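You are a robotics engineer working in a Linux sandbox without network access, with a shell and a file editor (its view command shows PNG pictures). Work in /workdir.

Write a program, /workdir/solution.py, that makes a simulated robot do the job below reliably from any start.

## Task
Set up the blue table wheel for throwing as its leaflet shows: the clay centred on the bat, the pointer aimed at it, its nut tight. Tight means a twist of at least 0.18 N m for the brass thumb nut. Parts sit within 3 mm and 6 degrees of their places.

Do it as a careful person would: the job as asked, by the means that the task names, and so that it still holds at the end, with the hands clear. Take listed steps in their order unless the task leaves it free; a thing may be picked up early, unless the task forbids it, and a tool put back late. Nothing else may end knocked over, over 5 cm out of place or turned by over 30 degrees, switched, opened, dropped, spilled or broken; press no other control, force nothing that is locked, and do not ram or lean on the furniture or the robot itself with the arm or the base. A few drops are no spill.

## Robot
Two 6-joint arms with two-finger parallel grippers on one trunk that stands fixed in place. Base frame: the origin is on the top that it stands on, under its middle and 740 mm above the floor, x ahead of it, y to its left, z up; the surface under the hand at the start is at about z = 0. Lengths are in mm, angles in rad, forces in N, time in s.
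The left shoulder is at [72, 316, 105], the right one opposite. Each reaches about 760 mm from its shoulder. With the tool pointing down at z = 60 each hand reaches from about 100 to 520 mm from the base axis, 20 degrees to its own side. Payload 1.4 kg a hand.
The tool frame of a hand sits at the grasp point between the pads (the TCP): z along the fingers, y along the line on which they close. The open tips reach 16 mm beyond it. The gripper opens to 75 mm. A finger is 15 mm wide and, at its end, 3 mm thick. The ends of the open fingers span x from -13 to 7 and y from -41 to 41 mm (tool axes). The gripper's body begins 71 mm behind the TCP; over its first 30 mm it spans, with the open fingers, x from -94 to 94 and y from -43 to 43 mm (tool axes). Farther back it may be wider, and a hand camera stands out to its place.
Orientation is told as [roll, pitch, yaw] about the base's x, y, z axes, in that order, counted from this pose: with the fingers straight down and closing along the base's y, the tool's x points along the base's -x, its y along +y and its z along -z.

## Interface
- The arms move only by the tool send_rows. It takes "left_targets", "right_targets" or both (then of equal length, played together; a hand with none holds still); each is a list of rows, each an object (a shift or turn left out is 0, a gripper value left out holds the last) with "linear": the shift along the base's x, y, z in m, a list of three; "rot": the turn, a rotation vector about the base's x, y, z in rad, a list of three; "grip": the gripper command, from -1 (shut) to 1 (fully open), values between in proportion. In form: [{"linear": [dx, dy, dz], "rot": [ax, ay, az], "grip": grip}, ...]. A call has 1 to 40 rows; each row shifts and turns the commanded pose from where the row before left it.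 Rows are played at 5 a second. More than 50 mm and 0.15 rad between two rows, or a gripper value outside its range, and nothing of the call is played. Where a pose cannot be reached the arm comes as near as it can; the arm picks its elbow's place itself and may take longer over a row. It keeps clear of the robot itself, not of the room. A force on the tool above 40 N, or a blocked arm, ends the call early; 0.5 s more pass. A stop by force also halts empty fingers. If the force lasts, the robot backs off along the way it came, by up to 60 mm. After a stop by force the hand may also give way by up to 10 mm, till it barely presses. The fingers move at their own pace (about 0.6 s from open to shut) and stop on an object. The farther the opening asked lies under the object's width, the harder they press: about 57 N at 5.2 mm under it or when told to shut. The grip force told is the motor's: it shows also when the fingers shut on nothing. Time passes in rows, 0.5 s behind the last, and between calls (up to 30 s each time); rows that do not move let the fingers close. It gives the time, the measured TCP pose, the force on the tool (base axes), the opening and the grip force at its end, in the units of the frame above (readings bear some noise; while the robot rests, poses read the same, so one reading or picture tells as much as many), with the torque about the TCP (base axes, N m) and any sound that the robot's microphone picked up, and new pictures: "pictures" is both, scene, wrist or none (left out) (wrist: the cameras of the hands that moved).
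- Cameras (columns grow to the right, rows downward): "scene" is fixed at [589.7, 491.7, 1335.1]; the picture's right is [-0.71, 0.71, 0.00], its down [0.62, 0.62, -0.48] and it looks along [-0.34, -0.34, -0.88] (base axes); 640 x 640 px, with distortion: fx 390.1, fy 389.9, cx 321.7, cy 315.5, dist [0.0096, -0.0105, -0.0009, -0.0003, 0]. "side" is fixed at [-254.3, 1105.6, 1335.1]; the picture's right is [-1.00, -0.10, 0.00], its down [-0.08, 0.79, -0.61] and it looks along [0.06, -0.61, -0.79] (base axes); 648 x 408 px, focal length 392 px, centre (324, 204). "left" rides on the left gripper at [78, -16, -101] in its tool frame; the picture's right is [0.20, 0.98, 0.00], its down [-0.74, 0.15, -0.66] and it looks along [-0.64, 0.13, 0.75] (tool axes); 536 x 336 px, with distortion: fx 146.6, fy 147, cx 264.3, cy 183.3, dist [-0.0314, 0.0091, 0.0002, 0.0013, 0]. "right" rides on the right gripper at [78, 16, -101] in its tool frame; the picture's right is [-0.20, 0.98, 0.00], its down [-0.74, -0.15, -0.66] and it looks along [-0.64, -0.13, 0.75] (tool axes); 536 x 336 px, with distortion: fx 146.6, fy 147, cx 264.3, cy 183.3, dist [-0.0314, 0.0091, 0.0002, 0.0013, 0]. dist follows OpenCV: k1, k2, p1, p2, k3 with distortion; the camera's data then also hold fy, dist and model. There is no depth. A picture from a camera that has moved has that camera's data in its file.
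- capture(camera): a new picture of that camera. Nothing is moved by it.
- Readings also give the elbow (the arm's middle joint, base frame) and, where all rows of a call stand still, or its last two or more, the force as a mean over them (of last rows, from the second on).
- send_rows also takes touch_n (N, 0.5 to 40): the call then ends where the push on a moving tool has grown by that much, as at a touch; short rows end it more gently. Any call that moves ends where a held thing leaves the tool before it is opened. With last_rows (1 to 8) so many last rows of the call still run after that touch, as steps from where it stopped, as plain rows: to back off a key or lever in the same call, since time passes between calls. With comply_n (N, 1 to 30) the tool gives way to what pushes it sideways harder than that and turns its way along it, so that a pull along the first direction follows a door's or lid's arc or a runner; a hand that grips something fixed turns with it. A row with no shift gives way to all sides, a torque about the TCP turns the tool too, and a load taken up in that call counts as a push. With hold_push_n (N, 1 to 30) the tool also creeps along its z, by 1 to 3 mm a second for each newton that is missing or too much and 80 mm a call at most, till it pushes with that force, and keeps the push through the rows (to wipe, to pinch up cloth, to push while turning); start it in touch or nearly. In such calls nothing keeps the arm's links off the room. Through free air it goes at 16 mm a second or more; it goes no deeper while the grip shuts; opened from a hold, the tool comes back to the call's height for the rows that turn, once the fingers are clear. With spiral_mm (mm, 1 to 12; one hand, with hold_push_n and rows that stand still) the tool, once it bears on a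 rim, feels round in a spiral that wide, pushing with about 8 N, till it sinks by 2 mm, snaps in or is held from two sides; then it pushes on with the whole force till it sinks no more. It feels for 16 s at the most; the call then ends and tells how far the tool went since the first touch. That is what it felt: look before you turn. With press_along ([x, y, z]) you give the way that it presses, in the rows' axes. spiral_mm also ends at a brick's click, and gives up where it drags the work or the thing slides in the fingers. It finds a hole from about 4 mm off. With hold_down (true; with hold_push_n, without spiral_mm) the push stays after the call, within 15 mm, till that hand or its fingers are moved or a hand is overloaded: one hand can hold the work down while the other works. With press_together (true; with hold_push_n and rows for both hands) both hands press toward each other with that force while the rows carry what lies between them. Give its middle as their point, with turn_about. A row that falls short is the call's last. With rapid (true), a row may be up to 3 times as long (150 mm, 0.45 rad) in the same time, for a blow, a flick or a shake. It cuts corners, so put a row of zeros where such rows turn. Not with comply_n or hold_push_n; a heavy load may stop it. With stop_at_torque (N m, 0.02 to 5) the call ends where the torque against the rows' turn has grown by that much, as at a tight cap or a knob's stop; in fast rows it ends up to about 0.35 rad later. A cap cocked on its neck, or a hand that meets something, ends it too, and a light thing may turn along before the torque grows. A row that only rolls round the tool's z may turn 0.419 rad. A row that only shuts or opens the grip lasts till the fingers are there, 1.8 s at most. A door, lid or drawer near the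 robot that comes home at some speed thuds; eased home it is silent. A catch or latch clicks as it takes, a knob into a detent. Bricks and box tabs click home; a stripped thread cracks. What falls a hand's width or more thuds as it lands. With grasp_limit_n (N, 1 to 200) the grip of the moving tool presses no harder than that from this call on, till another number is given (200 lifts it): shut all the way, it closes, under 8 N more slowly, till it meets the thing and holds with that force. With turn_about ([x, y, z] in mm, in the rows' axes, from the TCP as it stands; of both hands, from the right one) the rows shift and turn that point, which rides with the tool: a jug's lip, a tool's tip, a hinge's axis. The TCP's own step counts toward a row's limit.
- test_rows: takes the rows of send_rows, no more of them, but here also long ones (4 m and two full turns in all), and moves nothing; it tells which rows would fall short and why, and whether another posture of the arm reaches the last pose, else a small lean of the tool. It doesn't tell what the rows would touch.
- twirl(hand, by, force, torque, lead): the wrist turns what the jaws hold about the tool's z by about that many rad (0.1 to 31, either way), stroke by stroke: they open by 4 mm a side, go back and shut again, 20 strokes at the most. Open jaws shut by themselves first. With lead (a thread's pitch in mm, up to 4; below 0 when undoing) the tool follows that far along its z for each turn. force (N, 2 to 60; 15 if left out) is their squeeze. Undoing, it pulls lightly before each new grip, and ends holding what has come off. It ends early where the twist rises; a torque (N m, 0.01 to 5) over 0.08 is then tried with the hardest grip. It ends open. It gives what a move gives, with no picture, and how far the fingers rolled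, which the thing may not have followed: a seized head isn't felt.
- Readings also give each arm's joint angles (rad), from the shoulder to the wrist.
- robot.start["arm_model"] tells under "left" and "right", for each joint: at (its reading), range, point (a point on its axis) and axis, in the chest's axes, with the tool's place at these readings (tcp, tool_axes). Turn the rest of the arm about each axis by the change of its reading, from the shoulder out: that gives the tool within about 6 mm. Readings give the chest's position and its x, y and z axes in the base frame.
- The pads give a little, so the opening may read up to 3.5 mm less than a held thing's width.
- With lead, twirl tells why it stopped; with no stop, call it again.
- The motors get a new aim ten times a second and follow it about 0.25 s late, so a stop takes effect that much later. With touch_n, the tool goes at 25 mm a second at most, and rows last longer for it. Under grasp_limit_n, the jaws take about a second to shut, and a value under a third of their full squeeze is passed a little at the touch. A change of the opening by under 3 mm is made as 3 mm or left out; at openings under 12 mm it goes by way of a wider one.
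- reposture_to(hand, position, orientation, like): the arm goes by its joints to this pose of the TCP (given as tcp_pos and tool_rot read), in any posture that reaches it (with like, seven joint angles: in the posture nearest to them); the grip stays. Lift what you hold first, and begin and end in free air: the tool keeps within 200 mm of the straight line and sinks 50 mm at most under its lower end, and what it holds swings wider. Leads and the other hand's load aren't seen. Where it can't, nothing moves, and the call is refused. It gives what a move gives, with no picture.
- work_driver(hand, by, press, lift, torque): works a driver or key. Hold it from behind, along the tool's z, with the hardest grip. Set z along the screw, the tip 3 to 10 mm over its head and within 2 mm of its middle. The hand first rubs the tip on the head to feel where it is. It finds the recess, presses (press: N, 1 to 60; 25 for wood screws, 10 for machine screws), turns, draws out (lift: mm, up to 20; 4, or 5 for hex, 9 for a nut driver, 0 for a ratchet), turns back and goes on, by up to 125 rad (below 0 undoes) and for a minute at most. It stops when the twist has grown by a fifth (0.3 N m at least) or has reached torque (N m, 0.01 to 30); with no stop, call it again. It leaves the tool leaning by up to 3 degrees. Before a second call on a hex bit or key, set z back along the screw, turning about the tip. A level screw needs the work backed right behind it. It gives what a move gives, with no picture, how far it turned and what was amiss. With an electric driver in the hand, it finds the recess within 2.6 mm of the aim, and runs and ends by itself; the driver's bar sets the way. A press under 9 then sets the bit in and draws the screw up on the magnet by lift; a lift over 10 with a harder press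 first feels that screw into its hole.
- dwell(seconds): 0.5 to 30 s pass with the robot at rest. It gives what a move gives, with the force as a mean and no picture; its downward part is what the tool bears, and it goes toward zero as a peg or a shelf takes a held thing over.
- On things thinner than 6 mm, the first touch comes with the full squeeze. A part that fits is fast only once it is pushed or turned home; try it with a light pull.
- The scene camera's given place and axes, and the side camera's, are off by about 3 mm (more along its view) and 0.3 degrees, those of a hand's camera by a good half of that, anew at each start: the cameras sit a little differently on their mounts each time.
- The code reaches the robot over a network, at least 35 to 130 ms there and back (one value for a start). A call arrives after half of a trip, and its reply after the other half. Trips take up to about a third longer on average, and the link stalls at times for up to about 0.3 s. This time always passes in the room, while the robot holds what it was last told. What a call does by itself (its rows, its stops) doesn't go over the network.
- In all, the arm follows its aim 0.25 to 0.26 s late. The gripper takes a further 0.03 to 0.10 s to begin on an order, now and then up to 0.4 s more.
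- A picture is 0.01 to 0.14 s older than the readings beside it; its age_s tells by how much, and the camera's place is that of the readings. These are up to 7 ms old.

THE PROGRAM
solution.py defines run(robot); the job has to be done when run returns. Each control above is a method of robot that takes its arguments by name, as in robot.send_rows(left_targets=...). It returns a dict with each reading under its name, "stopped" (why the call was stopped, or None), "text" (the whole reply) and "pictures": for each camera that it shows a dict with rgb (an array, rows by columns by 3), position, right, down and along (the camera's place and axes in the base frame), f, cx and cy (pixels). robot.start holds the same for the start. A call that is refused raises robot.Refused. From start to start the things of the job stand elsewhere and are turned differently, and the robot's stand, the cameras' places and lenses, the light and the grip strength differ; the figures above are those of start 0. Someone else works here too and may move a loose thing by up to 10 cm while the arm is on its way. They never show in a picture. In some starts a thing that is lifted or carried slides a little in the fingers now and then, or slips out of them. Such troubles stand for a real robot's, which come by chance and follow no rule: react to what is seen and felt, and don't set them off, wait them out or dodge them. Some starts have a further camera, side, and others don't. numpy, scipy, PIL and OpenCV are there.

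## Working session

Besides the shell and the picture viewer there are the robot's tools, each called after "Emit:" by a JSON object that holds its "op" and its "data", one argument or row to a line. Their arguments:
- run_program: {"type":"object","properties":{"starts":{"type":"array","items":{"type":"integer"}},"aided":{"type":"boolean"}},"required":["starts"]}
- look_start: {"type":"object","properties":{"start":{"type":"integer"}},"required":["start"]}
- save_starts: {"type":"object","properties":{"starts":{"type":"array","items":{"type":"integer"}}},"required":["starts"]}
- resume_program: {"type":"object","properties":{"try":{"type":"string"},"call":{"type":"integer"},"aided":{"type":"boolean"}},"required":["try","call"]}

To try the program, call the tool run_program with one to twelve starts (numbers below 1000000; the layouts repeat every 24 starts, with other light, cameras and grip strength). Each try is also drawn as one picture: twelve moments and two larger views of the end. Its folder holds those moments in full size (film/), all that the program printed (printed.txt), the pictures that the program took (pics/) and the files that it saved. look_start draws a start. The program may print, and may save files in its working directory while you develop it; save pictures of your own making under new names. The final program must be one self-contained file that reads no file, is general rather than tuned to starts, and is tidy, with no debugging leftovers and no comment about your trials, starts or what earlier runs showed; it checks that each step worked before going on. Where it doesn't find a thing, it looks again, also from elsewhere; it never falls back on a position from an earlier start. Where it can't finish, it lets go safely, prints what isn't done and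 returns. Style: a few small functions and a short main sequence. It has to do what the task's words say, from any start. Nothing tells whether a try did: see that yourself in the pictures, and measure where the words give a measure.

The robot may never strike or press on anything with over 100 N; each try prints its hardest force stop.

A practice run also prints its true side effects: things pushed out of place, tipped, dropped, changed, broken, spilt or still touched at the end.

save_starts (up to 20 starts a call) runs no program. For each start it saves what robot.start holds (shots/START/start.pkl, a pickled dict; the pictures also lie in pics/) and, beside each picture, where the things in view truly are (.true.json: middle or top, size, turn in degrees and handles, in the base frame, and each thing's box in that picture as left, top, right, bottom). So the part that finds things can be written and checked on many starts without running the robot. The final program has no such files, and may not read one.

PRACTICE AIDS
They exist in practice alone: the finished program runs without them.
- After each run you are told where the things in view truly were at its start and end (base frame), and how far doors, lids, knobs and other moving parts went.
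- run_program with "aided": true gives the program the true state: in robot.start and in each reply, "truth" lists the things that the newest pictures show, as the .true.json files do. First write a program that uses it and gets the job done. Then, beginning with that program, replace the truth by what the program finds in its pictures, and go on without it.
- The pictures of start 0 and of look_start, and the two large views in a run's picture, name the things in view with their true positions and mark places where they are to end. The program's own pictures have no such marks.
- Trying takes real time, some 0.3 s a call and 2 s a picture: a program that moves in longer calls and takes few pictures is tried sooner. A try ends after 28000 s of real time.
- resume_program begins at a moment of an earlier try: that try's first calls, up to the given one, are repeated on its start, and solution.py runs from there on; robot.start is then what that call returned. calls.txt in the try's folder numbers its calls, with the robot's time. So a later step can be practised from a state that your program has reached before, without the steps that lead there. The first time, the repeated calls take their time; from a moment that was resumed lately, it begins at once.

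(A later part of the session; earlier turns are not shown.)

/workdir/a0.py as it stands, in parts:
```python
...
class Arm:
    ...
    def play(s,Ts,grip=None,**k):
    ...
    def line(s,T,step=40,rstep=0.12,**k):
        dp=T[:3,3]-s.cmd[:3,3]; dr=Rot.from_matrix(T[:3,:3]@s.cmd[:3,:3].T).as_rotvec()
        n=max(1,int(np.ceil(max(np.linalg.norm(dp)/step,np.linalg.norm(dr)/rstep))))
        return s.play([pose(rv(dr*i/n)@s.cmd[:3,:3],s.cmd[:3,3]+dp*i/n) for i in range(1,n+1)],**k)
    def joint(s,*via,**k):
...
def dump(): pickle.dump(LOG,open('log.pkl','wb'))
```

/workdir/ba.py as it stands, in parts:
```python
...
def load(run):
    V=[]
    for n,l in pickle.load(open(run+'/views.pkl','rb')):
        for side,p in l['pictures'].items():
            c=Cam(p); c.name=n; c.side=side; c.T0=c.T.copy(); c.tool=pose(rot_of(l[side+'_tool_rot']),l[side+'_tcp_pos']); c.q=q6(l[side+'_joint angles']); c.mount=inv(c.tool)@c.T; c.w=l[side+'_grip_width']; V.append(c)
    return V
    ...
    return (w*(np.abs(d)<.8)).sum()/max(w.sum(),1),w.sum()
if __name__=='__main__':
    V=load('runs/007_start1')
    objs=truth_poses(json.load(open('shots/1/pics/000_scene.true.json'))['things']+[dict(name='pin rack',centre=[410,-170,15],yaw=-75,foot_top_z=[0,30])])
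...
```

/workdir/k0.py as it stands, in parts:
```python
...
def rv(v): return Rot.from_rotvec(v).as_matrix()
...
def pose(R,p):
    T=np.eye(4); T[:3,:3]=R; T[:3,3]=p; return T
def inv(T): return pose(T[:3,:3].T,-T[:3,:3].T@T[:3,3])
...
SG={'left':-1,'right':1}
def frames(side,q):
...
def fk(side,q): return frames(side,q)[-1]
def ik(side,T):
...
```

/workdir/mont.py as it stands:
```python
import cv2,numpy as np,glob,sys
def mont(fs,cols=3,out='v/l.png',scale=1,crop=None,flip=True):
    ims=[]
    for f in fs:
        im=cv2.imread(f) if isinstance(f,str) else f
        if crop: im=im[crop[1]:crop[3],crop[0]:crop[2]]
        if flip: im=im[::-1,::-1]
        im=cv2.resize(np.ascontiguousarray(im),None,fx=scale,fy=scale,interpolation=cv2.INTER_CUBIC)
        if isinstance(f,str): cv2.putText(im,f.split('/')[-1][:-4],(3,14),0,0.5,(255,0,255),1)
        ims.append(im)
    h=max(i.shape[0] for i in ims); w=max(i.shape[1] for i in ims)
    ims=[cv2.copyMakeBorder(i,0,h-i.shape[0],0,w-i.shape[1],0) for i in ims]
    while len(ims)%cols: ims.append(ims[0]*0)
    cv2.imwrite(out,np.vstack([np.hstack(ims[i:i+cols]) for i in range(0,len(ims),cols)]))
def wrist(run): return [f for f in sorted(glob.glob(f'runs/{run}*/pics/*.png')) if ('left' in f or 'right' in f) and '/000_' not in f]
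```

View /workdir/v/l.png

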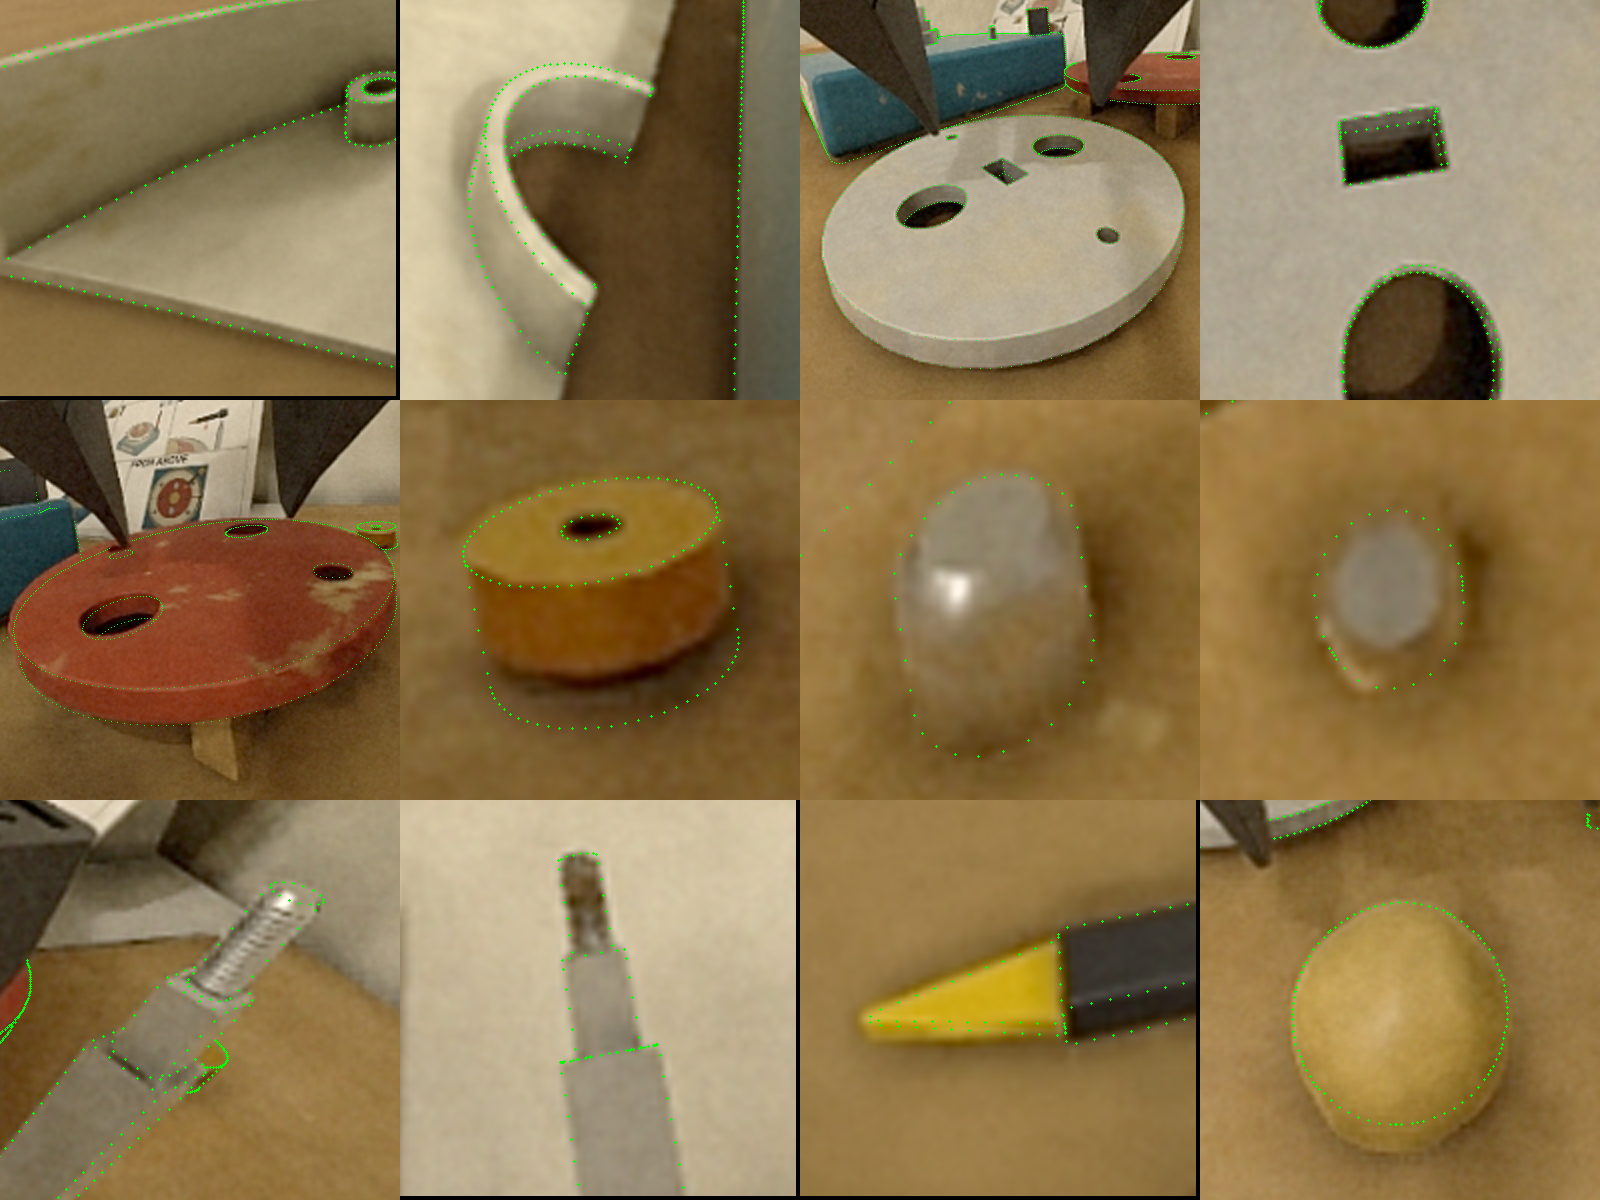

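```bash
cd /workdir; cat > kfit.py <<'E'
from ba import *
from scipy.optimize import least_squares
def sag(side,q):
    F=frames(side,q); ax=[F[0][:3,2],F[1][:3,1],F[2][:3,1],F[3][:3,1],F[4][:3,2],F[5][:3,0]]
    mass=[(1,F[1]@[0,0,132,1],1.4),(2,F[2]@[120,0,55,1],1.0),(3,F[3]@[50,0,40,1],.45),(4,F[4]@[10,0,0,1],.4),(5,F[6]@[-35,0,-90,1],.7)]
    return np.array([sum(np.cross(p[:3]-F[j][:3,3],[0,0,-9.8e-3*m])@ax[j] for k,p,m in mass if k>=j) for j in range(6)])*[1,1,1,1,-SG[side],SG[side]]
def delta(A,B): return np.r_[A[:3,3]-B[:3,3],Rot.from_matrix(A[:3,:3]@B[:3,:3].T).as_rotvec()]
def X6(x): return pose(rv(x[3:]),x[:3])
def kfit(V,side,use,verbose=False):
    W=[c for c in V if c.side==side and not c.name.startswith('nut')]
    for c in W: c.qq=ik(side,c.tool)[0]; c.tau=sag(side,c.qq)
    sig=np.r_[[.05]*6,[1.5]*3,[.003]*3,[.01]*6,[3]*3,[.01]*3,[3]*3,[.05]*3]*np.repeat([1,1,use[0]+1e-6,use[1]+1e-6,use[2]+1e-6],6)
    def res(x):
        r=[]
        for c in W:
            E=X6(x[18:24])@fk(side,c.qq+x[:6]+x[12:18]*c.tau)@X6(x[24:30])
            r.append(delta(c.T@inv(c.mount@X6(x[6:12])),E)*[1,1,1,150,150,150])
        return np.array(r)
    o=least_squares(lambda x:np.r_[res(x*sig).ravel()/.5,x],np.zeros(30),loss='soft_l1'); x=o.x*sig; r=res(x)
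    print(side,use,'rms',np.sqrt((r**2).mean(0)),'med',np.median(np.abs(r),0),'\n  off',np.degrees(x[:6]),'mount',x[6:9],np.degrees(x[9:12]),'sag',np.degrees(x[12:18]),'base',x[18:21],np.degrees(x[21:24]),'tool',x[24:27],np.degrees(x[27:]))
    if verbose:
        for c,e in zip(W,r): print(c.name,e,c.tau)
if __name__=='__main__':
    V=load('runs/007_start1'); d,objs,Ts=pickle.load(open('ba2.pkl','rb'))
    for c,T in zip(V,Ts): c.T=T
    for side in SG:
        for use in((0,0,0),(0,0,1),(1,0,1),(1,1,1)): kfit(V,side,use,use==(1,1,1) and side=='left')
E
python3 kfit.py
```

```text
left (0, 0, 0) rms [1.23 0.94 0.81 1.24 0.62 0.7 ] med [0.69 0.54 0.3  0.93 0.37 0.12] 
  off [-0.24 -0.11  0.22 -0.12  0.15  2.81] mount [-0.71  1.21 -0.67] [ 0.18 -0.1  -0.07] sag [-0.  0.  0.  0.  0.  0.] base [-0.  0. -0.] [-0. -0. -0.] tool [-0.  0.  0.] [0. 0. 0.]
left (0, 0, 1) rms [1.22 0.94 0.82 1.23 0.62 0.7 ] med [0.7  0.55 0.31 0.91 0.41 0.12] 
  off [-0.23 -0.12  0.24 -0.14  0.16  2.  ] mount [-0.21  0.36  0.14] [-0.01 -0.   -0.  ] sag [ 0.  0.  0.  0.  0. -0.] base [-0.  0. -0.] [-0. -0.  0.] tool [ 0.07 -1.38 -0.95] [ 0.17  0.19 -0.79]
left (1, 0, 1) rms [1.13 0.82 0.59 1.27 0.49 0.71] med [0.43 0.48 0.22 0.94 0.36 0.14] 
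  off [-0.22 -0.6  -1.93  0.03  0.19  2.01] mount [-0.17  0.06  0.24] [-0. -0. -0.] sag [ 0.    0.04  0.37  0.05  0.06 -0.  ] base [-0.  0. -0.] [-0. -0. -0.] tool [ 0.02 -1.38  0.32] [ 0.17  0.23 -0.8 ]
left (1, 1, 1) rms [0.62 0.79 0.44 0.74 0.39 0.7 ] med [0.26 0.57 0.15 0.17 0.17 0.15] 
  off [-0.17  0.25 -0.66 -0.38  0.11  2.13] mount [-0.15 -0.12  0.23] [ 0. -0. -0.] sag [ 0.    0.04  0.24  0.23  0.43 -0.  ] base [1.8  2.66 0.52] [ 0.05 -1.06 -0.23] tool [-0.04 -1.28  0.61] [-0.    0.11 -0.93]
wheel-110_0 [ 0.12  0.11 -0.33 -0.2  -0.01  0.7 ] [ 0.    7.21  5.27  0.17 -0.06  0.  ]
wheel-60_0 [-0.06 -1.42 -0.07 -0.06 -0.01 -0.24] [ 0.    9.09  5.19  0.13 -0.04 -0.  ]
wheel0_0 [ 0.1  -0.52  0.1   0.16  0.03 -0.25] [ 0.    9.52  5.16  0.12  0.01 -0.  ]
wheel50_0 [-0.25 -0.56 -0.02  0.24  0.3  -0.15] [0.   8.28 5.22 0.13 0.05 0.  ]
wheel95_0 [-0.39 -0.61 -0.15  0.48  0.37 -0.27] [0.   6.34 5.27 0.16 0.06 0.  ]
wheel40_30 [-0.26 -0.45  0.    0.33 -0.32 -0.01] [ 0.    5.78  5.69  0.6  -0.18 -0.  ]
wheel-10_30 [-0.22 -0.26 -0.03  0.1  -0.19 -0.08] [ 0.    5.33  5.98  0.88 -0.   -0.  ]
wheel-60_30 [-0.05 -0.7  -0.12  0.12  0.04 -0.05] [0.   6.13 5.72 0.63 0.17 0.  ]
wheel-50_60 [ 0.22 -0.22 -0.65  0.05 -0.02 -0.21] [0.   3.47 6.05 0.96 0.33 0.  ]
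wheel0_60 [ 0.05  0.33  0.13 -0.15  0.11  0.12] [ 0.    1.71  6.49  1.39 -0.08  0.  ]
sock-70_30 [-0.03  0.65  0.61  0.3  -0.08  0.13] [ 0.   10.63  5.64  0.67  0.16  0.  ]
sock20_30 [ 0.44  0.58  0.41 -0.01 -0.34 -0.02] [ 0.   10.11  5.75  0.72 -0.14 -0.  ]
sock-20_60 [ 0.41 -0.97 -0.3  -0.23 -0.34 -0.6 ] [ 0.    5.48  6.45  1.42 -0.01 -0.  ]
peg0_30 [-0.56 -0.04  0.31  0.06 -0.21  0.11] [ 0.    3.15  6.    0.9   0.01 -0.  ]
peg0_0 [-0.23  0.97  0.03 -0.23 -0.15  0.7 ] [ 0.    6.85  5.23  0.12  0.   -0.  ]
pan-70_0 [-0.04  0.09  0.17 -0.19  0.45  0.03] [ 0.    8.03  5.26  0.16 -0.06  0.  ]
pan20_0 [ 0.27  0.2   0.14  0.07 -0.39 -0.28] [ 0.   10.19  5.22  0.12 -0.   -0.  ]
pan90_0 [ 0.27  0.2  -0.15  0.13  0.33 -0.57] [0.   8.68 5.23 0.13 0.05 0.  ]
pan70_35 [-0.26 -0.48 -0.27 -0.49  0.22  0.14] [ 0.    5.81  5.75  0.7  -0.2  -0.  ]
pan20_35 [-0.38 -0.07 -0.04 -0.   -0.11 -0.13] [ 0.    5.5   5.96  0.99  0.02 -0.  ]
pan-30_30 [-0.36  0.38  0.04 -0.11  0.34 -0.13] [0.   6.96 5.62 0.58 0.19 0.  ]
pan290_0 [ 0.58  1.31  0.36 -0.74  0.08  0.21] [ 0.   11.4   5.16  0.14  0.04 -0.  ]
pan280_40 [ 0.07  1.37 -0.68 -0.32 -0.09  0.18] [ 0.    8.01  5.88  0.91 -0.18 -0.  ]
ptr-30_20 [0.68 1.13 0.11 3.17 1.65 1.04] [ 0.   12.56  5.48  0.53  0.09  0.  ]
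ptr0_30 [ 2.21 -1.88 -1.22 -1.81 -0.15 -3.24] [ 0.   11.1   5.94  0.85  0.06 -0.  ]
ptr60_20 [ 0.47  1.07 -0.07 -0.44  0.34  0.11] [ 0.   11.78  5.54  0.53 -0.09 -0.  ]
ptr30_45 [-0.22  0.65  0.31 -0.11 -0.13  0.12] [ 0.    7.49  6.19  1.16 -0.08 -0.  ]
park [-1.83 -0.66  1.34  0.12  0.11  0.04] [0.   2.74 5.99 1.11 0.01 0.  ]
right (0, 0, 0) rms [0.85 0.82 0.89 1.48 0.44 0.31] med [0.7  0.29 0.59 0.22 0.3  0.18] 
  off [ 0.59  0.36 -0.24  0.54  2.37  0.08] mount [2.52 2.6  0.58] [0.   0.09 0.03] sag [ 0. -0.  0.  0. -0.  0.] base [ 0.  0. -0.] [-0.  0.  0.] tool [-0.  0. -0.] [-0.  0.  0.]
right (0, 0, 1) rms [0.83 0.83 0.91 1.48 0.44 0.31] med [0.6  0.33 0.64 0.18 0.28 0.18] 
  off [ 0.58  0.36 -0.22  0.52  2.39  0.5 ] mount [0.52 0.48 0.14] [-0.01  0.02  0.  ] sag [ 0. -0. -0.  0.  0. -0.] base [ 0.  0. -0.] [-0.  0.  0.] tool [-2.35  1.52 -1.11] [-0.1   0.   -0.45]
right (1, 0, 1) rms [0.59 0.68 0.59 1.54 0.41 0.34] med [0.27 0.3  0.29 0.24 0.33 0.18] 
  off [ 0.6   0.11 -2.04  0.65  2.37  0.46] mount [0.58 0.33 0.37] [-0.01  0.02  0.  ] sag [ 0.    0.01  0.3   0.1  -0.3  -0.  ] base [0. 0. 0.] [-0. -0.  0.] tool [-2.27  1.35  0.08] [-0.06  0.01 -0.4 ]
right (1, 1, 1) rms [0.44 0.41 0.35 1.57 0.26 0.25] med [0.25 0.3  0.25 0.15 0.14 0.16] 
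  off [ 0.25 -0.04 -0.64  0.64  2.17  0.46] mount [0.55 0.41 0.26] [-0.01  0.02  0.  ] sag [ 0.    0.03  0.12  0.25  0.08 -0.  ] base [ 1.29  0.94 -1.28] [-0.   -0.45  0.3 ] tool [-2.19  1.24 -0.49] [-0.04 -0.07 -0.35]
```

```bash
cd /workdir; cat k0.py a0.py > solution.py; cat >> solution.py <<'E'
Arm.show=lambda s:None
def run(robot):
    V=[('start',robot.start)]
    A={s:Arm(robot,s) for s in SG}
    def over(side,az): return fk(side,np.array([SG[side]*np.radians(az),0,1.25,1.5,np.pi/2,0]))
    for s,a in A.items():
        T=a.cmd.copy(); d=T[:3,3]-[60,-300*SG[s],0]; d[2]=0; T[:3,3]+=-d/np.linalg.norm(d)*50*(np.linalg.norm(d)>300)+[0,0,28]
        a.line(T)
    for s,views in (('right',((5,1),(45,-1))),('left',((50,1),(15,0),(-20,-1),(-55,-1)))):
        a=A[s]
        for az,g in views:
            a.joint(over(s,az),grip=g); a.play([a.cmd],pictures='wrist'); V.append((f'{s}{az}',a.last))
        if s=='right': a.joint(over(s,-10))
    pickle.dump(V,open('views.pkl','wb'))
E
```

```text
(no output)
```

Emit:
{"op": "run_program", "data": {
  "starts": [24,25,26,27,28,29,30,31,32,33,34,39],
  "aided": true
}}

```text
start 24: the program ran to its end; ended at 19 s after 15 calls; force stops 0; side effects: none; picture: runs/008_start24/film.png
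truly, at the start (base frame, mm): splash pan half middle [353.0, 448.0, 20.0], turned 0.0 degrees; splash pan half middle [371.0, 597.0, 20.0], turned -5.0 degrees; aluminium head middle [253.0, -2.0, 10.0], turned -90.0 degrees; small red bat middle [487.0, 1.0, 33.0], turned -95.0 degrees; stiff clay ball middle [177.0, -139.0, 22.0], turned -86.0 degrees; bat pin middle [353.0, -144.0, 29.0], turned -92.0 degrees; bat pin middle [398.0, -146.0, 29.0], turned -92.0 degrees; gauge post middle [448.0, -148.0, 72.0], turned -92.0 degrees; gauge pointer middle [557.0, 488.0, 8.0], turned -95.0 degrees; brass thumb nut middle [407.0, -208.0, 7.0], turned -108.0 degrees; banded barrel middle [360.0, -360.0, 37.0], turned -90.0 degrees; blue bar die middle [416.0, -270.0, 5.0], turned -90.0 degrees; red strap die middle [338.0, -270.0, 5.0], turned -90.0 degrees; clay slug middle [475.0, -355.0, 24.0], turned -90.0 degrees; white piston middle [495.0, -270.0, 19.0], turned -90.0 degrees; pin rack middle [403.0, -146.0, 15.0], turned -92.0 degrees
truly, at the end (base frame, mm): splash pan half middle [353.0, 448.0, 20.0], turned 0.0 degrees; splash pan half middle [371.0, 597.0, 20.0], turned -5.0 degrees; aluminium head middle [253.0, -2.0, 10.0], turned -90.0 degrees; small red bat middle [487.0, 1.0, 33.0], turned -95.0 degrees; stiff clay ball middle [177.0, -139.0, 22.0], turned -86.0 degrees; bat pin middle [398.0, -146.0, 29.0], turned -92.0 degrees; gauge post middle [448.0, -148.0, 72.0], turned -92.0 degrees; gauge pointer middle [557.0, 488.0, 8.0], turned -95.0 degrees; brass thumb nut middle [407.0, -208.0, 7.0], turned -108.0 degrees; banded barrel middle [360.0, -360.0, 37.0], turned -90.0 degrees; die ring middle [265.0, -360.0, 7.0], turned -90.0 degrees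; red strap die middle [338.0, -270.0, 5.0], turned -90.0 degrees; clay slug middle [475.0, -355.0, 24.0], turned -90.0 degrees; blue bar die middle [416.0, -270.0, 5.0], turned -90.0 degrees; yellow coil die middle [260.0, -270.0, 5.0], turned -90.0 degrees; white piston middle [495.0, -270.0, 19.0], turned -90.0 degrees

start 25: the program ran to its end; ended at 19 s after 15 calls; force stops 0; side effects: none; picture: runs/008_start25/film.png
truly, at the start (base frame, mm): splash pan half middle [375.0, 437.0, 20.0], turned -1.0 degrees; splash pan half middle [373.0, 587.0, 20.0], turned -4.0 degrees; aluminium head middle [315.0, -14.0, 10.0], turned -92.0 degrees; small red bat middle [491.0, -3.0, 33.0], turned -92.0 degrees; stiff clay ball middle [221.0, -149.0, 22.0], turned -119.0 degrees; bat pin middle [362.0, -183.0, 29.0], turned -75.0 degrees; bat pin middle [405.0, -171.0, 29.0], turned -75.0 degrees; gauge post middle [453.0, -158.0, 72.0], turned -75.0 degrees; gauge pointer middle [538.0, 434.0, 8.0], turned -89.0 degrees; brass thumb nut middle [630.0, -73.0, 7.0], turned -105.0 degrees; table wheel middle [380.0, 230.0, 56.0], turned -90.0 degrees; banded barrel middle [360.0, -360.0, 37.0], turned -90.0 degrees; blue bar die middle [416.0, -270.0, 5.0], turned -90.0 degrees; red strap die middle [338.0, -270.0, 5.0], turned -90.0 degrees; clay slug middle [475.0, -355.0, 24.0], turned -90.0 degrees; white piston middle [495.0, -270.0, 19.0], turned -90.0 degrees
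truly, at the end (base frame, mm): splash pan half middle [375.0, 437.0, 20.0], turned -1.0 degrees; splash pan half middle [373.0, 587.0, 20.0], turned -4.0 degrees; aluminium head middle [315.0, -14.0, 10.0], turned -92.0 degrees; small red bat middle [491.0, -3.0, 33.0], turned -92.0 degrees; stiff clay ball middle [221.0, -149.0, 22.0], turned -119.0 degrees; bat pin middle [362.0, -183.0, 29.0], turned -75.0 degrees; bat pin middle [405.0, -171.0, 29.0], turned -75.0 degrees; gauge post middle [453.0, -158.0, 72.0], turned -75.0 degrees; gauge pointer middle [538.0, 434.0, 8.0], turned -89.0 degrees; brass thumb nut middle [630.0, -73.0, 7.0], turned -105.0 degrees; banded barrel middle [360.0, -360.0, 37.0], turned -90.0 degrees; die ring middle [265.0, -360.0, 7.0], turned -90.0 degrees; red strap die middle [338.0, -270.0, 5.0], turned -90.0 degrees; clay slug middle [475.0, -355.0, 24.0], turned -90.0 degrees; blue bar die middle [416.0, -270.0, 5.0], turned -90.0 degrees; yellow coil die middle [260.0, -270.0, 5.0], turned -90.0 degrees

start 26: the program ran to its end; ended at 19 s after 15 calls; force stops 0; side effects: none; picture: runs/008_start26/film.png
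truly, at the start (base frame, mm): splash pan half middle [326.0, 354.0, 20.0], turned -1.0 degrees; splash pan half middle [376.0, 508.0, 20.0], turned 0.0 degrees; aluminium head middle [251.0, -102.0, 10.0], turned -82.0 degrees; small red bat middle [496.0, -98.0, 33.0], turned -89.0 degrees; stiff clay ball middle [274.0, -276.0, 22.0], turned -61.0 degrees; bat pin middle [363.0, -255.0, 29.0], turned -83.0 degrees; bat pin middle [408.0, -249.0, 29.0], turned -83.0 degrees; gauge post middle [458.0, -243.0, 72.0], turned -83.0 degrees; gauge pointer middle [493.0, 351.0, 8.0], turned -90.0 degrees; brass thumb nut middle [552.0, -217.0, 7.0], turned -70.0 degrees; pin rack middle [413.0, -249.0, 15.0], turned -83.0 degrees; blue bar die middle [416.0, -370.0, 5.0], turned -90.0 degrees; red strap die middle [338.0, -370.0, 5.0], turned -90.0 degrees; white piston middle [495.0, -370.0, 19.0], turned -90.0 degrees; banded barrel middle [360.0, -460.0, 37.0], turned -90.0 degrees; table wheel middle [380.0, 130.0, 56.0], turned -90.0 degrees
truly, at the end (base frame, mm): splash pan half middle [326.0, 354.0, 20.0], turned -1.0 degrees; splash pan half middle [376.0, 508.0, 20.0], turned 0.0 degrees; aluminium head middle [251.0, -102.0, 10.0], turned -82.0 degrees; small red bat middle [496.0, -98.0, 33.0], turned -89.0 degrees; stiff clay ball middle [274.0, -276.0, 22.0], turned -61.0 degrees; bat pin middle [363.0, -255.0, 29.0], turned -83.0 degrees; bat pin middle [408.0, -249.0, 29.0], turned -83.0 degrees; gauge post middle [458.0, -243.0, 72.0], turned -83.0 degrees; gauge pointer middle [493.0, 351.0, 8.0], turned -90.0 degrees; brass thumb nut middle [552.0, -217.0, 7.0], turned -70.0 degrees; banded barrel middle [360.0, -460.0, 37.0], turned -90.0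 degrees; red strap die middle [338.0, -370.0, 5.0], turned -90.0 degrees; yellow coil die middle [260.0, -370.0, 5.0], turned -90.0 degrees; blue bar die middle [416.0, -370.0, 5.0], turned -90.0 degrees; pin rack middle [413.0, -249.0, 15.0], turned -83.0 degrees; table wheel middle [380.0, 130.0, 56.0], turned -90.0 degrees

start 27: the program ran to its end; ended at 19 s after 15 calls; force stops 0; side effects: none; picture: runs/008_start27/film.png
truly, at the start (base frame, mm): splash pan half middle [333.0, 362.0, 20.0], turned 0.0 degrees; splash pan half middle [380.0, 499.0, 20.0], turned 0.0 degrees; aluminium head middle [285.0, -93.0, 10.0], turned -84.0 degrees; small red bat middle [498.0, -102.0, 33.0], turned -90.0 degrees; stiff clay ball middle [193.0, -249.0, 22.0], turned -77.0 degrees; bat pin middle [351.0, -238.0, 29.0], turned -82.0 degrees; bat pin middle [396.0, -232.0, 29.0], turned -82.0 degrees; gauge post middle [445.0, -225.0, 72.0], turned -82.0 degrees; gauge pointer middle [545.0, 324.0, 8.0], turned -90.0 degrees; brass thumb nut middle [587.0, -234.0, 7.0], turned -84.0 degrees; pin rack middle [401.0, -231.0, 15.0], turned -82.0 degrees; blue bar die middle [416.0, -370.0, 5.0], turned -90.0 degrees; red strap die middle [338.0, -370.0, 5.0], turned -90.0 degrees; white piston middle [495.0, -370.0, 19.0], turned -90.0 degrees; table wheel middle [380.0, 130.0, 56.0], turned -90.0 degrees; banded barrel middle [360.0, -460.0, 37.0], turned -90.0 degrees
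truly, at the end (base frame, mm): splash pan half middle [333.0, 362.0, 20.0], turned 0.0 degrees; splash pan half middle [380.0, 499.0, 20.0], turned 0.0 degrees; aluminium head middle [285.0, -93.0, 10.0], turned -84.0 degrees; small red bat middle [498.0, -102.0, 33.0], turned -90.0 degrees; stiff clay ball middle [193.0, -249.0, 22.0], turned -77.0 degrees; bat pin middle [351.0, -238.0, 29.0], turned -82.0 degrees; bat pin middle [396.0, -232.0, 29.0], turned -82.0 degrees; gauge post middle [445.0, -225.0, 72.0], turned -82.0 degrees; gauge pointer middle [545.0, 324.0, 8.0], turned -90.0 degrees; brass thumb nut middle [587.0, -234.0, 7.0], turned -84.0 degrees; banded barrel middle [360.0, -460.0, 37.0], turned -90.0 degrees; red strap die middle [338.0, -370.0, 5.0], turned -90.0 degrees; table wheel middle [380.0, 130.0, 56.0], turned -90.0 degrees; blue bar die middle [416.0, -370.0, 5.0], turned -90.0 degrees; yellow coil die middle [260.0, -370.0, 5.0], turned -90.0 degrees; pin rack middle [401.0, -231.0, 15.0], turned -82.0 degrees

start 28: the program ran to its end; ended at 19 s after 15 calls; force stops 0; side effects: none; picture: runs/008_start28/film.png
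truly, at the start (base frame, mm): splash pan half middle [327.0, 449.0, 20.0], turned 1.0 degrees; splash pan half middle [378.0, 606.0, 20.0], turned 0.0 degrees; aluminium head middle [236.0, -6.0, 10.0], turned -87.0 degrees; small red bat middle [489.0, -3.0, 33.0], turned -90.0 degrees; stiff clay ball middle [165.0, -147.0, 22.0], turned -82.0 degrees; bat pin middle [339.0, -138.0, 29.0], turned -100.0 degrees; bat pin middle [384.0, -146.0, 29.0], turned -100.0 degrees; gauge post middle [433.0, -154.0, 72.0], turned -100.0 degrees; gauge pointer middle [544.0, 421.0, 8.0], turned -76.0 degrees; brass thumb nut middle [645.0, -67.0, 7.0], turned -91.0 degrees; table wheel middle [380.0, 230.0, 56.0], turned -90.0 degrees; banded barrel middle [360.0, -360.0, 37.0], turned -90.0 degrees; blue bar die middle [416.0, -270.0, 5.0], turned -90.0 degrees; red strap die middle [338.0, -270.0, 5.0], turned -90.0 degrees; clay slug middle [475.0, -355.0, 24.0], turned -90.0 degrees; white piston middle [495.0, -270.0, 19.0], turned -90.0 degrees
truly, at the end (base frame, mm): splash pan half middle [327.0, 449.0, 20.0], turned 1.0 degrees; splash pan half middle [378.0, 606.0, 20.0], turned 0.0 degrees; aluminium head middle [236.0, -6.0, 10.0], turned -87.0 degrees; small red bat middle [489.0, -3.0, 33.0], turned -90.0 degrees; stiff clay ball middle [165.0, -147.0, 22.0], turned -82.0 degrees; bat pin middle [339.0, -138.0, 29.0], turned -100.0 degrees; bat pin middle [384.0, -146.0, 29.0], turned -100.0 degrees; gauge post middle [433.0, -154.0, 72.0], turned -100.0 degrees; gauge pointer middle [544.0, 421.0, 8.0], turned -76.0 degrees; brass thumb nut middle [645.0, -67.0, 7.0], turned -91.0 degrees; banded barrel middle [360.0, -360.0, 37.0], turned -90.0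 degrees; die ring middle [265.0, -360.0, 7.0], turned -90.0 degrees; red strap die middle [338.0, -270.0, 5.0], turned -90.0 degrees; clay slug middle [475.0, -355.0, 24.0], turned -90.0 degrees; yellow coil die middle [260.0, -270.0, 5.0], turned -90.0 degrees; blue bar die middle [416.0, -270.0, 5.0], turned -90.0 degrees

start 29: the program ran to its end; ended at 20 s after 15 calls; force stops 0; side effects: none; picture: runs/008_start29/film.png
truly, at the start (base frame, mm): splash pan half middle [391.0, 334.0, 20.0], turned -1.0 degrees; splash pan half middle [384.0, 488.0, 20.0], turned 3.0 degrees; aluminium head middle [282.0, -92.0, 10.0], turned -94.0 degrees; small red bat middle [495.0, -101.0, 33.0], turned -86.0 degrees; stiff clay ball middle [145.0, -181.0, 22.0], turned -106.0 degrees; bat pin middle [338.0, -233.0, 29.0], turned -95.0 degrees; bat pin middle [383.0, -237.0, 29.0], turned -95.0 degrees; gauge post middle [433.0, -241.0, 72.0], turned -95.0 degrees; gauge pointer middle [568.0, 395.0, 8.0], turned -90.0 degrees; brass thumb nut middle [646.0, -128.0, 7.0], turned -81.0 degrees; pin rack middle [388.0, -237.0, 15.0], turned -95.0 degrees; blue bar die middle [416.0, -370.0, 5.0], turned -90.0 degrees; red strap die middle [338.0, -370.0, 5.0], turned -90.0 degrees; white piston middle [495.0, -370.0, 19.0], turned -90.0 degrees; banded barrel middle [360.0, -460.0, 37.0], turned -90.0 degrees; table wheel middle [380.0, 130.0, 56.0], turned -90.0 degrees
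truly, at the end (base frame, mm): splash pan half middle [391.0, 334.0, 20.0], turned -1.0 degrees; splash pan half middle [384.0, 488.0, 20.0], turned 3.0 degrees; aluminium head middle [282.0, -92.0, 10.0], turned -94.0 degrees; small red bat middle [495.0, -101.0, 33.0], turned -86.0 degrees; stiff clay ball middle [145.0, -181.0, 22.0], turned -106.0 degrees; bat pin middle [338.0, -233.0, 29.0], turned -95.0 degrees; bat pin middle [383.0, -237.0, 29.0], turned -95.0 degrees; gauge post middle [433.0, -241.0, 72.0], turned -95.0 degrees; gauge pointer middle [568.0, 395.0, 8.0], turned -90.0 degrees; brass thumb nut middle [646.0, -128.0, 7.0], turned -81.0 degrees; banded barrel middle [360.0, -460.0, 37.0], turned -90.0 degrees; red strap die middle [338.0, -370.0, 5.0], turned -90.0 degrees; yellow coil die middle [260.0, -370.0, 5.0], turned -90.0 degrees; blue bar die middle [416.0, -370.0, 5.0], turned -90.0 degrees; pin rack middle [388.0, -237.0, 15.0], turned -95.0 degrees; table wheel middle [380.0, 130.0, 56.0], turned -90.0 degrees

start 30: the program ran to its end; ended at 19 s after 15 calls; force stops 0; side effects: none; picture: runs/008_start30/film.png
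truly, at the start (base frame, mm): splash pan half middle [363.0, 348.0, 20.0], turned 1.0 degrees; splash pan half middle [365.0, 500.0, 20.0], turned 3.0 degrees; aluminium head middle [280.0, -113.0, 10.0], turned -91.0 degrees; small red bat middle [490.0, -113.0, 33.0], turned -85.0 degrees; stiff clay ball middle [235.0, -239.0, 22.0], turned -78.0 degrees; bat pin middle [352.0, -249.0, 29.0], turned -107.0 degrees; bat pin middle [395.0, -261.0, 29.0], turned -107.0 degrees; gauge post middle [443.0, -276.0, 72.0], turned -107.0 degrees; gauge pointer middle [557.0, 417.0, 8.0], turned -122.0 degrees; brass thumb nut middle [629.0, -205.0, 7.0], turned -101.0 degrees; pin rack middle [400.0, -263.0, 15.0], turned -107.0 degrees; blue bar die middle [416.0, -370.0, 5.0], turned -90.0 degrees; red strap die middle [338.0, -370.0, 5.0], turned -90.0 degrees; white piston middle [495.0, -370.0, 19.0], turned -90.0 degrees; table wheel middle [380.0, 130.0, 56.0], turned -90.0 degrees; banded barrel middle [360.0, -460.0, 37.0], turned -90.0 degrees
truly, at the end (base frame, mm): splash pan half middle [363.0, 348.0, 20.0], turned 1.0 degrees; splash pan half middle [365.0, 500.0, 20.0], turned 3.0 degrees; aluminium head middle [280.0, -113.0, 10.0], turned -91.0 degrees; small red bat middle [490.0, -113.0, 33.0], turned -85.0 degrees; stiff clay ball middle [235.0, -239.0, 22.0], turned -78.0 degrees; bat pin middle [352.0, -249.0, 29.0], turned -107.0 degrees; bat pin middle [395.0, -261.0, 29.0], turned -107.0 degrees; gauge post middle [443.0, -276.0, 72.0], turned -107.0 degrees; gauge pointer middle [557.0, 417.0, 8.0], turned -122.0 degrees; brass thumb nut middle [629.0, -205.0, 7.0], turned -101.0 degrees; banded barrel middle [360.0, -460.0, 37.0],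 turned -90.0 degrees; red strap die middle [338.0, -370.0, 5.0], turned -90.0 degrees; yellow coil die middle [260.0, -370.0, 5.0], turned -90.0 degrees; pin rack middle [400.0, -263.0, 15.0], turned -107.0 degrees; blue bar die middle [416.0, -370.0, 5.0], turned -90.0 degrees; table wheel middle [380.0, 130.0, 56.0], turned -90.0 degrees

start 31: the program ran to its end; ended at 19 s after 15 calls; force stops 0; side effects: none; picture: runs/008_start31/film.png
truly, at the start (base frame, mm): splash pan half middle [389.0, 347.0, 20.0], turned -4.0 degrees; splash pan half middle [341.0, 501.0, 20.0], turned 2.0 degrees; aluminium head middle [246.0, -104.0, 10.0], turned -97.0 degrees; small red bat middle [492.0, -110.0, 33.0], turned -94.0 degrees; stiff clay ball middle [253.0, -280.0, 22.0], turned -117.0 degrees; bat pin middle [357.0, -248.0, 29.0], turned -118.0 degrees; bat pin middle [397.0, -269.0, 29.0], turned -118.0 degrees; gauge post middle [441.0, -293.0, 72.0], turned -118.0 degrees; gauge pointer middle [547.0, 415.0, 8.0], turned -94.0 degrees; brass thumb nut middle [557.0, -244.0, 7.0], turned -121.0 degrees; pin rack middle [402.0, -272.0, 15.0], turned -118.0 degrees; blue bar die middle [416.0, -370.0, 5.0], turned -90.0 degrees; red strap die middle [338.0, -370.0, 5.0], turned -90.0 degrees; white piston middle [495.0, -370.0, 19.0], turned -90.0 degrees; banded barrel middle [360.0, -460.0, 37.0], turned -90.0 degrees; table wheel middle [380.0, 130.0, 56.0], turned -90.0 degrees
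truly, at the end (base frame, mm): splash pan half middle [389.0, 347.0, 20.0], turned -4.0 degrees; splash pan half middle [341.0, 501.0, 20.0], turned 2.0 degrees; aluminium head middle [246.0, -104.0, 10.0], turned -97.0 degrees; small red bat middle [492.0, -110.0, 33.0], turned -94.0 degrees; stiff clay ball middle [253.0, -280.0, 22.0], turned -117.0 degrees; bat pin middle [357.0, -248.0, 29.0], turned -118.0 degrees; bat pin middle [397.0, -269.0, 29.0], turned -118.0 degrees; gauge post middle [441.0, -293.0, 72.0], turned -118.0 degrees; gauge pointer middle [547.0, 415.0, 8.0], turned -94.0 degrees; brass thumb nut middle [557.0, -244.0, 7.0], turned -121.0 degrees; banded barrel middle [360.0, -460.0, 37.0], turned -90.0 degrees; red strap die middle [338.0, -370.0, 5.0], turned -90.0 degrees; pin rack middle [402.0, -272.0, 15.0], turned -118.0 degrees; yellow coil die middle [260.0, -370.0, 5.0], turned -90.0 degrees; blue bar die middle [416.0, -370.0, 5.0], turned -90.0 degrees; table wheel middle [380.0, 130.0, 56.0], turned -90.0 degrees

start 32: the program ran to its end; ended at 19 s after 15 calls; force stops 0; side effects: none; picture: runs/008_start32/film.png
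truly, at the start (base frame, mm): splash pan half middle [392.0, 347.0, 20.0], turned 1.0 degrees; splash pan half middle [380.0, 499.0, 20.0], turned 0.0 degrees; aluminium head middle [293.0, -98.0, 10.0], turned -80.0 degrees; small red bat middle [495.0, -104.0, 33.0], turned -90.0 degrees; stiff clay ball middle [205.0, -241.0, 22.0], turned -107.0 degrees; bat pin middle [370.0, -266.0, 29.0], turned -98.0 degrees; bat pin middle [414.0, -272.0, 29.0], turned -98.0 degrees; gauge post middle [464.0, -279.0, 72.0], turned -98.0 degrees; gauge pointer middle [555.0, 346.0, 8.0], turned -95.0 degrees; brass thumb nut middle [537.0, -260.0, 7.0], turned -62.0 degrees; pin rack middle [419.0, -272.0, 15.0], turned -98.0 degrees; blue bar die middle [416.0, -370.0, 5.0], turned -90.0 degrees; red strap die middle [338.0, -370.0, 5.0], turned -90.0 degrees; white piston middle [495.0, -370.0, 19.0], turned -90.0 degrees; banded barrel middle [360.0, -460.0, 37.0], turned -90.0 degrees; table wheel middle [380.0, 130.0, 56.0], turned -90.0 degrees
truly, at the end (base frame, mm): splash pan half middle [392.0, 347.0, 20.0], turned 1.0 degrees; splash pan half middle [380.0, 499.0, 20.0], turned 0.0 degrees; aluminium head middle [293.0, -98.0, 10.0], turned -80.0 degrees; small red bat middle [495.0, -104.0, 33.0], turned -90.0 degrees; stiff clay ball middle [205.0, -241.0, 22.0], turned -107.0 degrees; bat pin middle [370.0, -266.0, 29.0], turned -98.0 degrees; bat pin middle [414.0, -272.0, 29.0], turned -98.0 degrees; gauge post middle [464.0, -279.0, 72.0], turned -98.0 degrees; gauge pointer middle [555.0, 346.0, 8.0], turned -95.0 degrees; brass thumb nut middle [537.0, -260.0, 7.0], turned -62.0 degrees; banded barrel middle [360.0, -460.0, 37.0], turned -90.0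 degrees; red strap die middle [338.0, -370.0, 5.0], turned -90.0 degrees; blue bar die middle [416.0, -370.0, 5.0], turned -90.0 degrees; yellow coil die middle [260.0, -370.0, 5.0], turned -90.0 degrees; pin rack middle [419.0, -272.0, 15.0], turned -98.0 degrees; table wheel middle [380.0, 130.0, 56.0], turned -90.0 degrees

start 33: the program ran to its end; ended at 19 s after 15 calls; force stops 0; side effects: none; picture: runs/008_start33/film.png
truly, at the start (base frame, mm): splash pan half middle [334.0, 455.0, 20.0], turned 0.0 degrees; splash pan half middle [380.0, 599.0, 20.0], turned 0.0 degrees; aluminium head middle [290.0, -19.0, 10.0], turned -89.0 degrees; small red bat middle [488.0, 1.0, 33.0], turned -95.0 degrees; stiff clay ball middle [186.0, -160.0, 22.0], turned -78.0 degrees; bat pin middle [351.0, -148.0, 29.0], turned -97.0 degrees; bat pin middle [396.0, -154.0, 29.0], turned -97.0 degrees; gauge post middle [445.0, -160.0, 72.0], turned -97.0 degrees; gauge pointer middle [522.0, 447.0, 8.0], turned -85.0 degrees; brass thumb nut middle [630.0, -73.0, 7.0], turned -93.0 degrees; banded barrel middle [360.0, -360.0, 37.0], turned -90.0 degrees; blue bar die middle [416.0, -270.0, 5.0], turned -90.0 degrees; red strap die middle [338.0, -270.0, 5.0], turned -90.0 degrees; clay slug middle [475.0, -355.0, 24.0], turned -90.0 degrees; white piston middle [495.0, -270.0, 19.0], turned -90.0 degrees; pin rack middle [400.0, -154.0, 15.0], turned -97.0 degrees
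truly, at the end (base frame, mm): splash pan half middle [334.0, 455.0, 20.0], turned 0.0 degrees; splash pan half middle [380.0, 599.0, 20.0], turned 0.0 degrees; aluminium head middle [290.0, -19.0, 10.0], turned -89.0 degrees; small red bat middle [488.0, 1.0, 33.0], turned -95.0 degrees; stiff clay ball middle [186.0, -160.0, 22.0], turned -78.0 degrees; bat pin middle [351.0, -148.0, 29.0], turned -97.0 degrees; bat pin middle [396.0, -154.0, 29.0], turned -97.0 degrees; gauge post middle [445.0, -160.0, 72.0], turned -97.0 degrees; gauge pointer middle [522.0, 447.0, 8.0], turned -85.0 degrees; brass thumb nut middle [630.0, -73.0, 7.0], turned -93.0 degrees; banded barrel middle [360.0, -360.0, 37.0], turned -90.0 degrees; die ring middle [265.0, -360.0, 7.0], turned -90.0 degrees; red strap die middle [338.0, -270.0, 5.0], turned -90.0 degrees; clay slug middle [475.0, -355.0, 24.0], turned -90.0 degrees; yellow coil die middle [260.0, -270.0, 5.0], turned -90.0 degrees; blue bar die middle [416.0, -270.0, 5.0], turned -90.0 degrees

start 34: the program ran to its end; ended at 19 s after 15 calls; force stops 0; side effects: none; picture: runs/008_start34/film.png
truly, at the start (base frame, mm): splash pan half middle [311.0, 441.0, 20.0], turned 4.0 degrees; splash pan half middle [343.0, 593.0, 20.0], turned 3.0 degrees; aluminium head middle [261.0, 6.0, 10.0], turned -90.0 degrees; small red bat middle [486.0, 9.0, 33.0], turned -90.0 degrees; stiff clay ball middle [232.0, -165.0, 22.0], turned -87.0 degrees; bat pin middle [356.0, -148.0, 29.0], turned -103.0 degrees; bat pin middle [400.0, -158.0, 29.0], turned -103.0 degrees; gauge post middle [448.0, -169.0, 72.0], turned -103.0 degrees; gauge pointer middle [487.0, 434.0, 8.0], turned -68.0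 degrees; brass thumb nut middle [526.0, -176.0, 7.0], turned -117.0 degrees; banded barrel middle [360.0, -360.0, 37.0], turned -90.0 degrees; blue bar die middle [416.0, -270.0, 5.0], turned -90.0 degrees; red strap die middle [338.0, -270.0, 5.0], turned -90.0 degrees; clay slug middle [475.0, -355.0, 24.0], turned -90.0 degrees; white piston middle [495.0, -270.0, 19.0], turned -90.0 degrees; pin rack middle [405.0, -159.0, 15.0], turned -103.0 degrees
truly, at the end (base frame, mm): splash pan half middle [311.0, 441.0, 20.0], turned 4.0 degrees; splash pan half middle [343.0, 593.0, 20.0], turned 3.0 degrees; aluminium head middle [261.0, 6.0, 10.0], turned -90.0 degrees; small red bat middle [486.0, 9.0, 33.0], turned -90.0 degrees; stiff clay ball middle [232.0, -165.0, 22.0], turned -87.0 degrees; bat pin middle [400.0, -158.0, 29.0], turned -103.0 degrees; gauge post middle [448.0, -169.0, 72.0], turned -103.0 degrees; gauge pointer middle [487.0, 434.0, 8.0], turned -68.0 degrees; brass thumb nut middle [526.0, -176.0, 7.0], turned -117.0 degrees; banded barrel middle [360.0, -360.0, 37.0], turned -90.0 degrees; die ring middle [265.0, -360.0, 7.0], turned -90.0 degrees; red strap die middle [338.0, -270.0, 5.0], turned -90.0 degrees; clay slug middle [475.0, -355.0, 24.0], turned -90.0 degrees; blue bar die middle [416.0, -270.0, 5.0], turned -90.0 degrees; yellow coil die middle [260.0, -270.0, 5.0], turned -90.0 degrees; white piston middle [495.0, -270.0, 19.0], turned -90.0 degrees

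start 39: the program ran to its end; ended at 19 s after 15 calls; force stops 0; side effects: none; picture: runs/008_start39/film.png
truly, at the start (base frame, mm): splash pan half middle [311.0, 638.0, 20.0], turned 2.0 degrees; splash pan half middle [338.0, 794.0, 20.0], turned -3.0 degrees; aluminium head middle [298.0, 190.0, 10.0], turned -92.0 degrees; small red bat middle [482.0, 199.0, 33.0], turned -99.0 degrees; stiff clay ball middle [269.0, 36.0, 22.0], turned -124.0 degrees; bat pin middle [361.0, 66.0, 29.0], turned -95.0 degrees; bat pin middle [406.0, 62.0, 29.0], turned -95.0 degrees; gauge post middle [456.0, 58.0, 72.0], turned -95.0 degrees; gauge pointer middle [546.0, 676.0, 8.0], turned -94.0 degrees; brass thumb nut middle [425.0, -6.0, 7.0], turned -86.0 degrees; table wheel middle [380.0, 430.0, 56.0], turned -90.0 degrees; banded barrel middle [360.0, -160.0, 37.0], turned -90.0 degrees; bat rest middle [482.0, 199.0, 14.0], turned -99.0 degrees; clay slug middle [475.0, -155.0, 24.0], turned -90.0 degrees; green yoke middle [430.0, -475.0, 6.0], turned 0.0 degrees; die ring middle [265.0, -160.0, 7.0], turned -90.0 degrees
truly, at the end (base frame, mm): splash pan half middle [311.0, 638.0, 20.0], turned 2.0 degrees; splash pan half middle [338.0, 794.0, 20.0], turned -3.0 degrees; aluminium head middle [298.0, 190.0, 10.0], turned -92.0 degrees; small red bat middle [482.0, 199.0, 33.0], turned -99.0 degrees; stiff clay ball middle [269.0, 36.0, 22.0], turned -124.0 degrees; bat pin middle [361.0, 66.0, 29.0], turned -95.0 degrees; bat pin middle [406.0, 62.0, 29.0], turned -95.0 degrees; gauge post middle [456.0, 58.0, 72.0], turned -95.0 degrees; gauge pointer middle [546.0, 676.0, 8.0], turned -94.0 degrees; brass thumb nut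 middle [425.0, -6.0, 7.0], turned -86.0 degrees; yellow coil die middle [260.0, -70.0, 5.0], turned -90.0 degrees; banded barrel middle [360.0, -160.0, 37.0], turned -90.0 degrees; green yoke middle [430.0, -475.0, 6.0], turned 0.0 degrees; red strap die middle [338.0, -70.0, 5.0], turned -90.0 degrees; pin rack middle [411.0, 62.0, 15.0], turned -95.0 degrees; die ring middle [265.0, -160.0, 7.0], turned -90.0 degrees
```

```bash
cd /workdir; ls runs; python3 -c "
from mont import *
mont(wrist('008')+wrist('010'),cols=3)"
```

```text
003_start4
004_start15
005_start1
006_start1
007_start1
008_start24
008_start25
008_start26
008_start27
008_start28
008_start29
008_start30
008_start31
008_start32
008_start33
008_start34
008_start39
```

View /workdir/v/l.png

```text
read_image /workdir/v/l.png failed: ret.returncode=1, ret.stderr=b'convert: the picture is 1608x8064 pixels; each side may be at most 4096\n'
```

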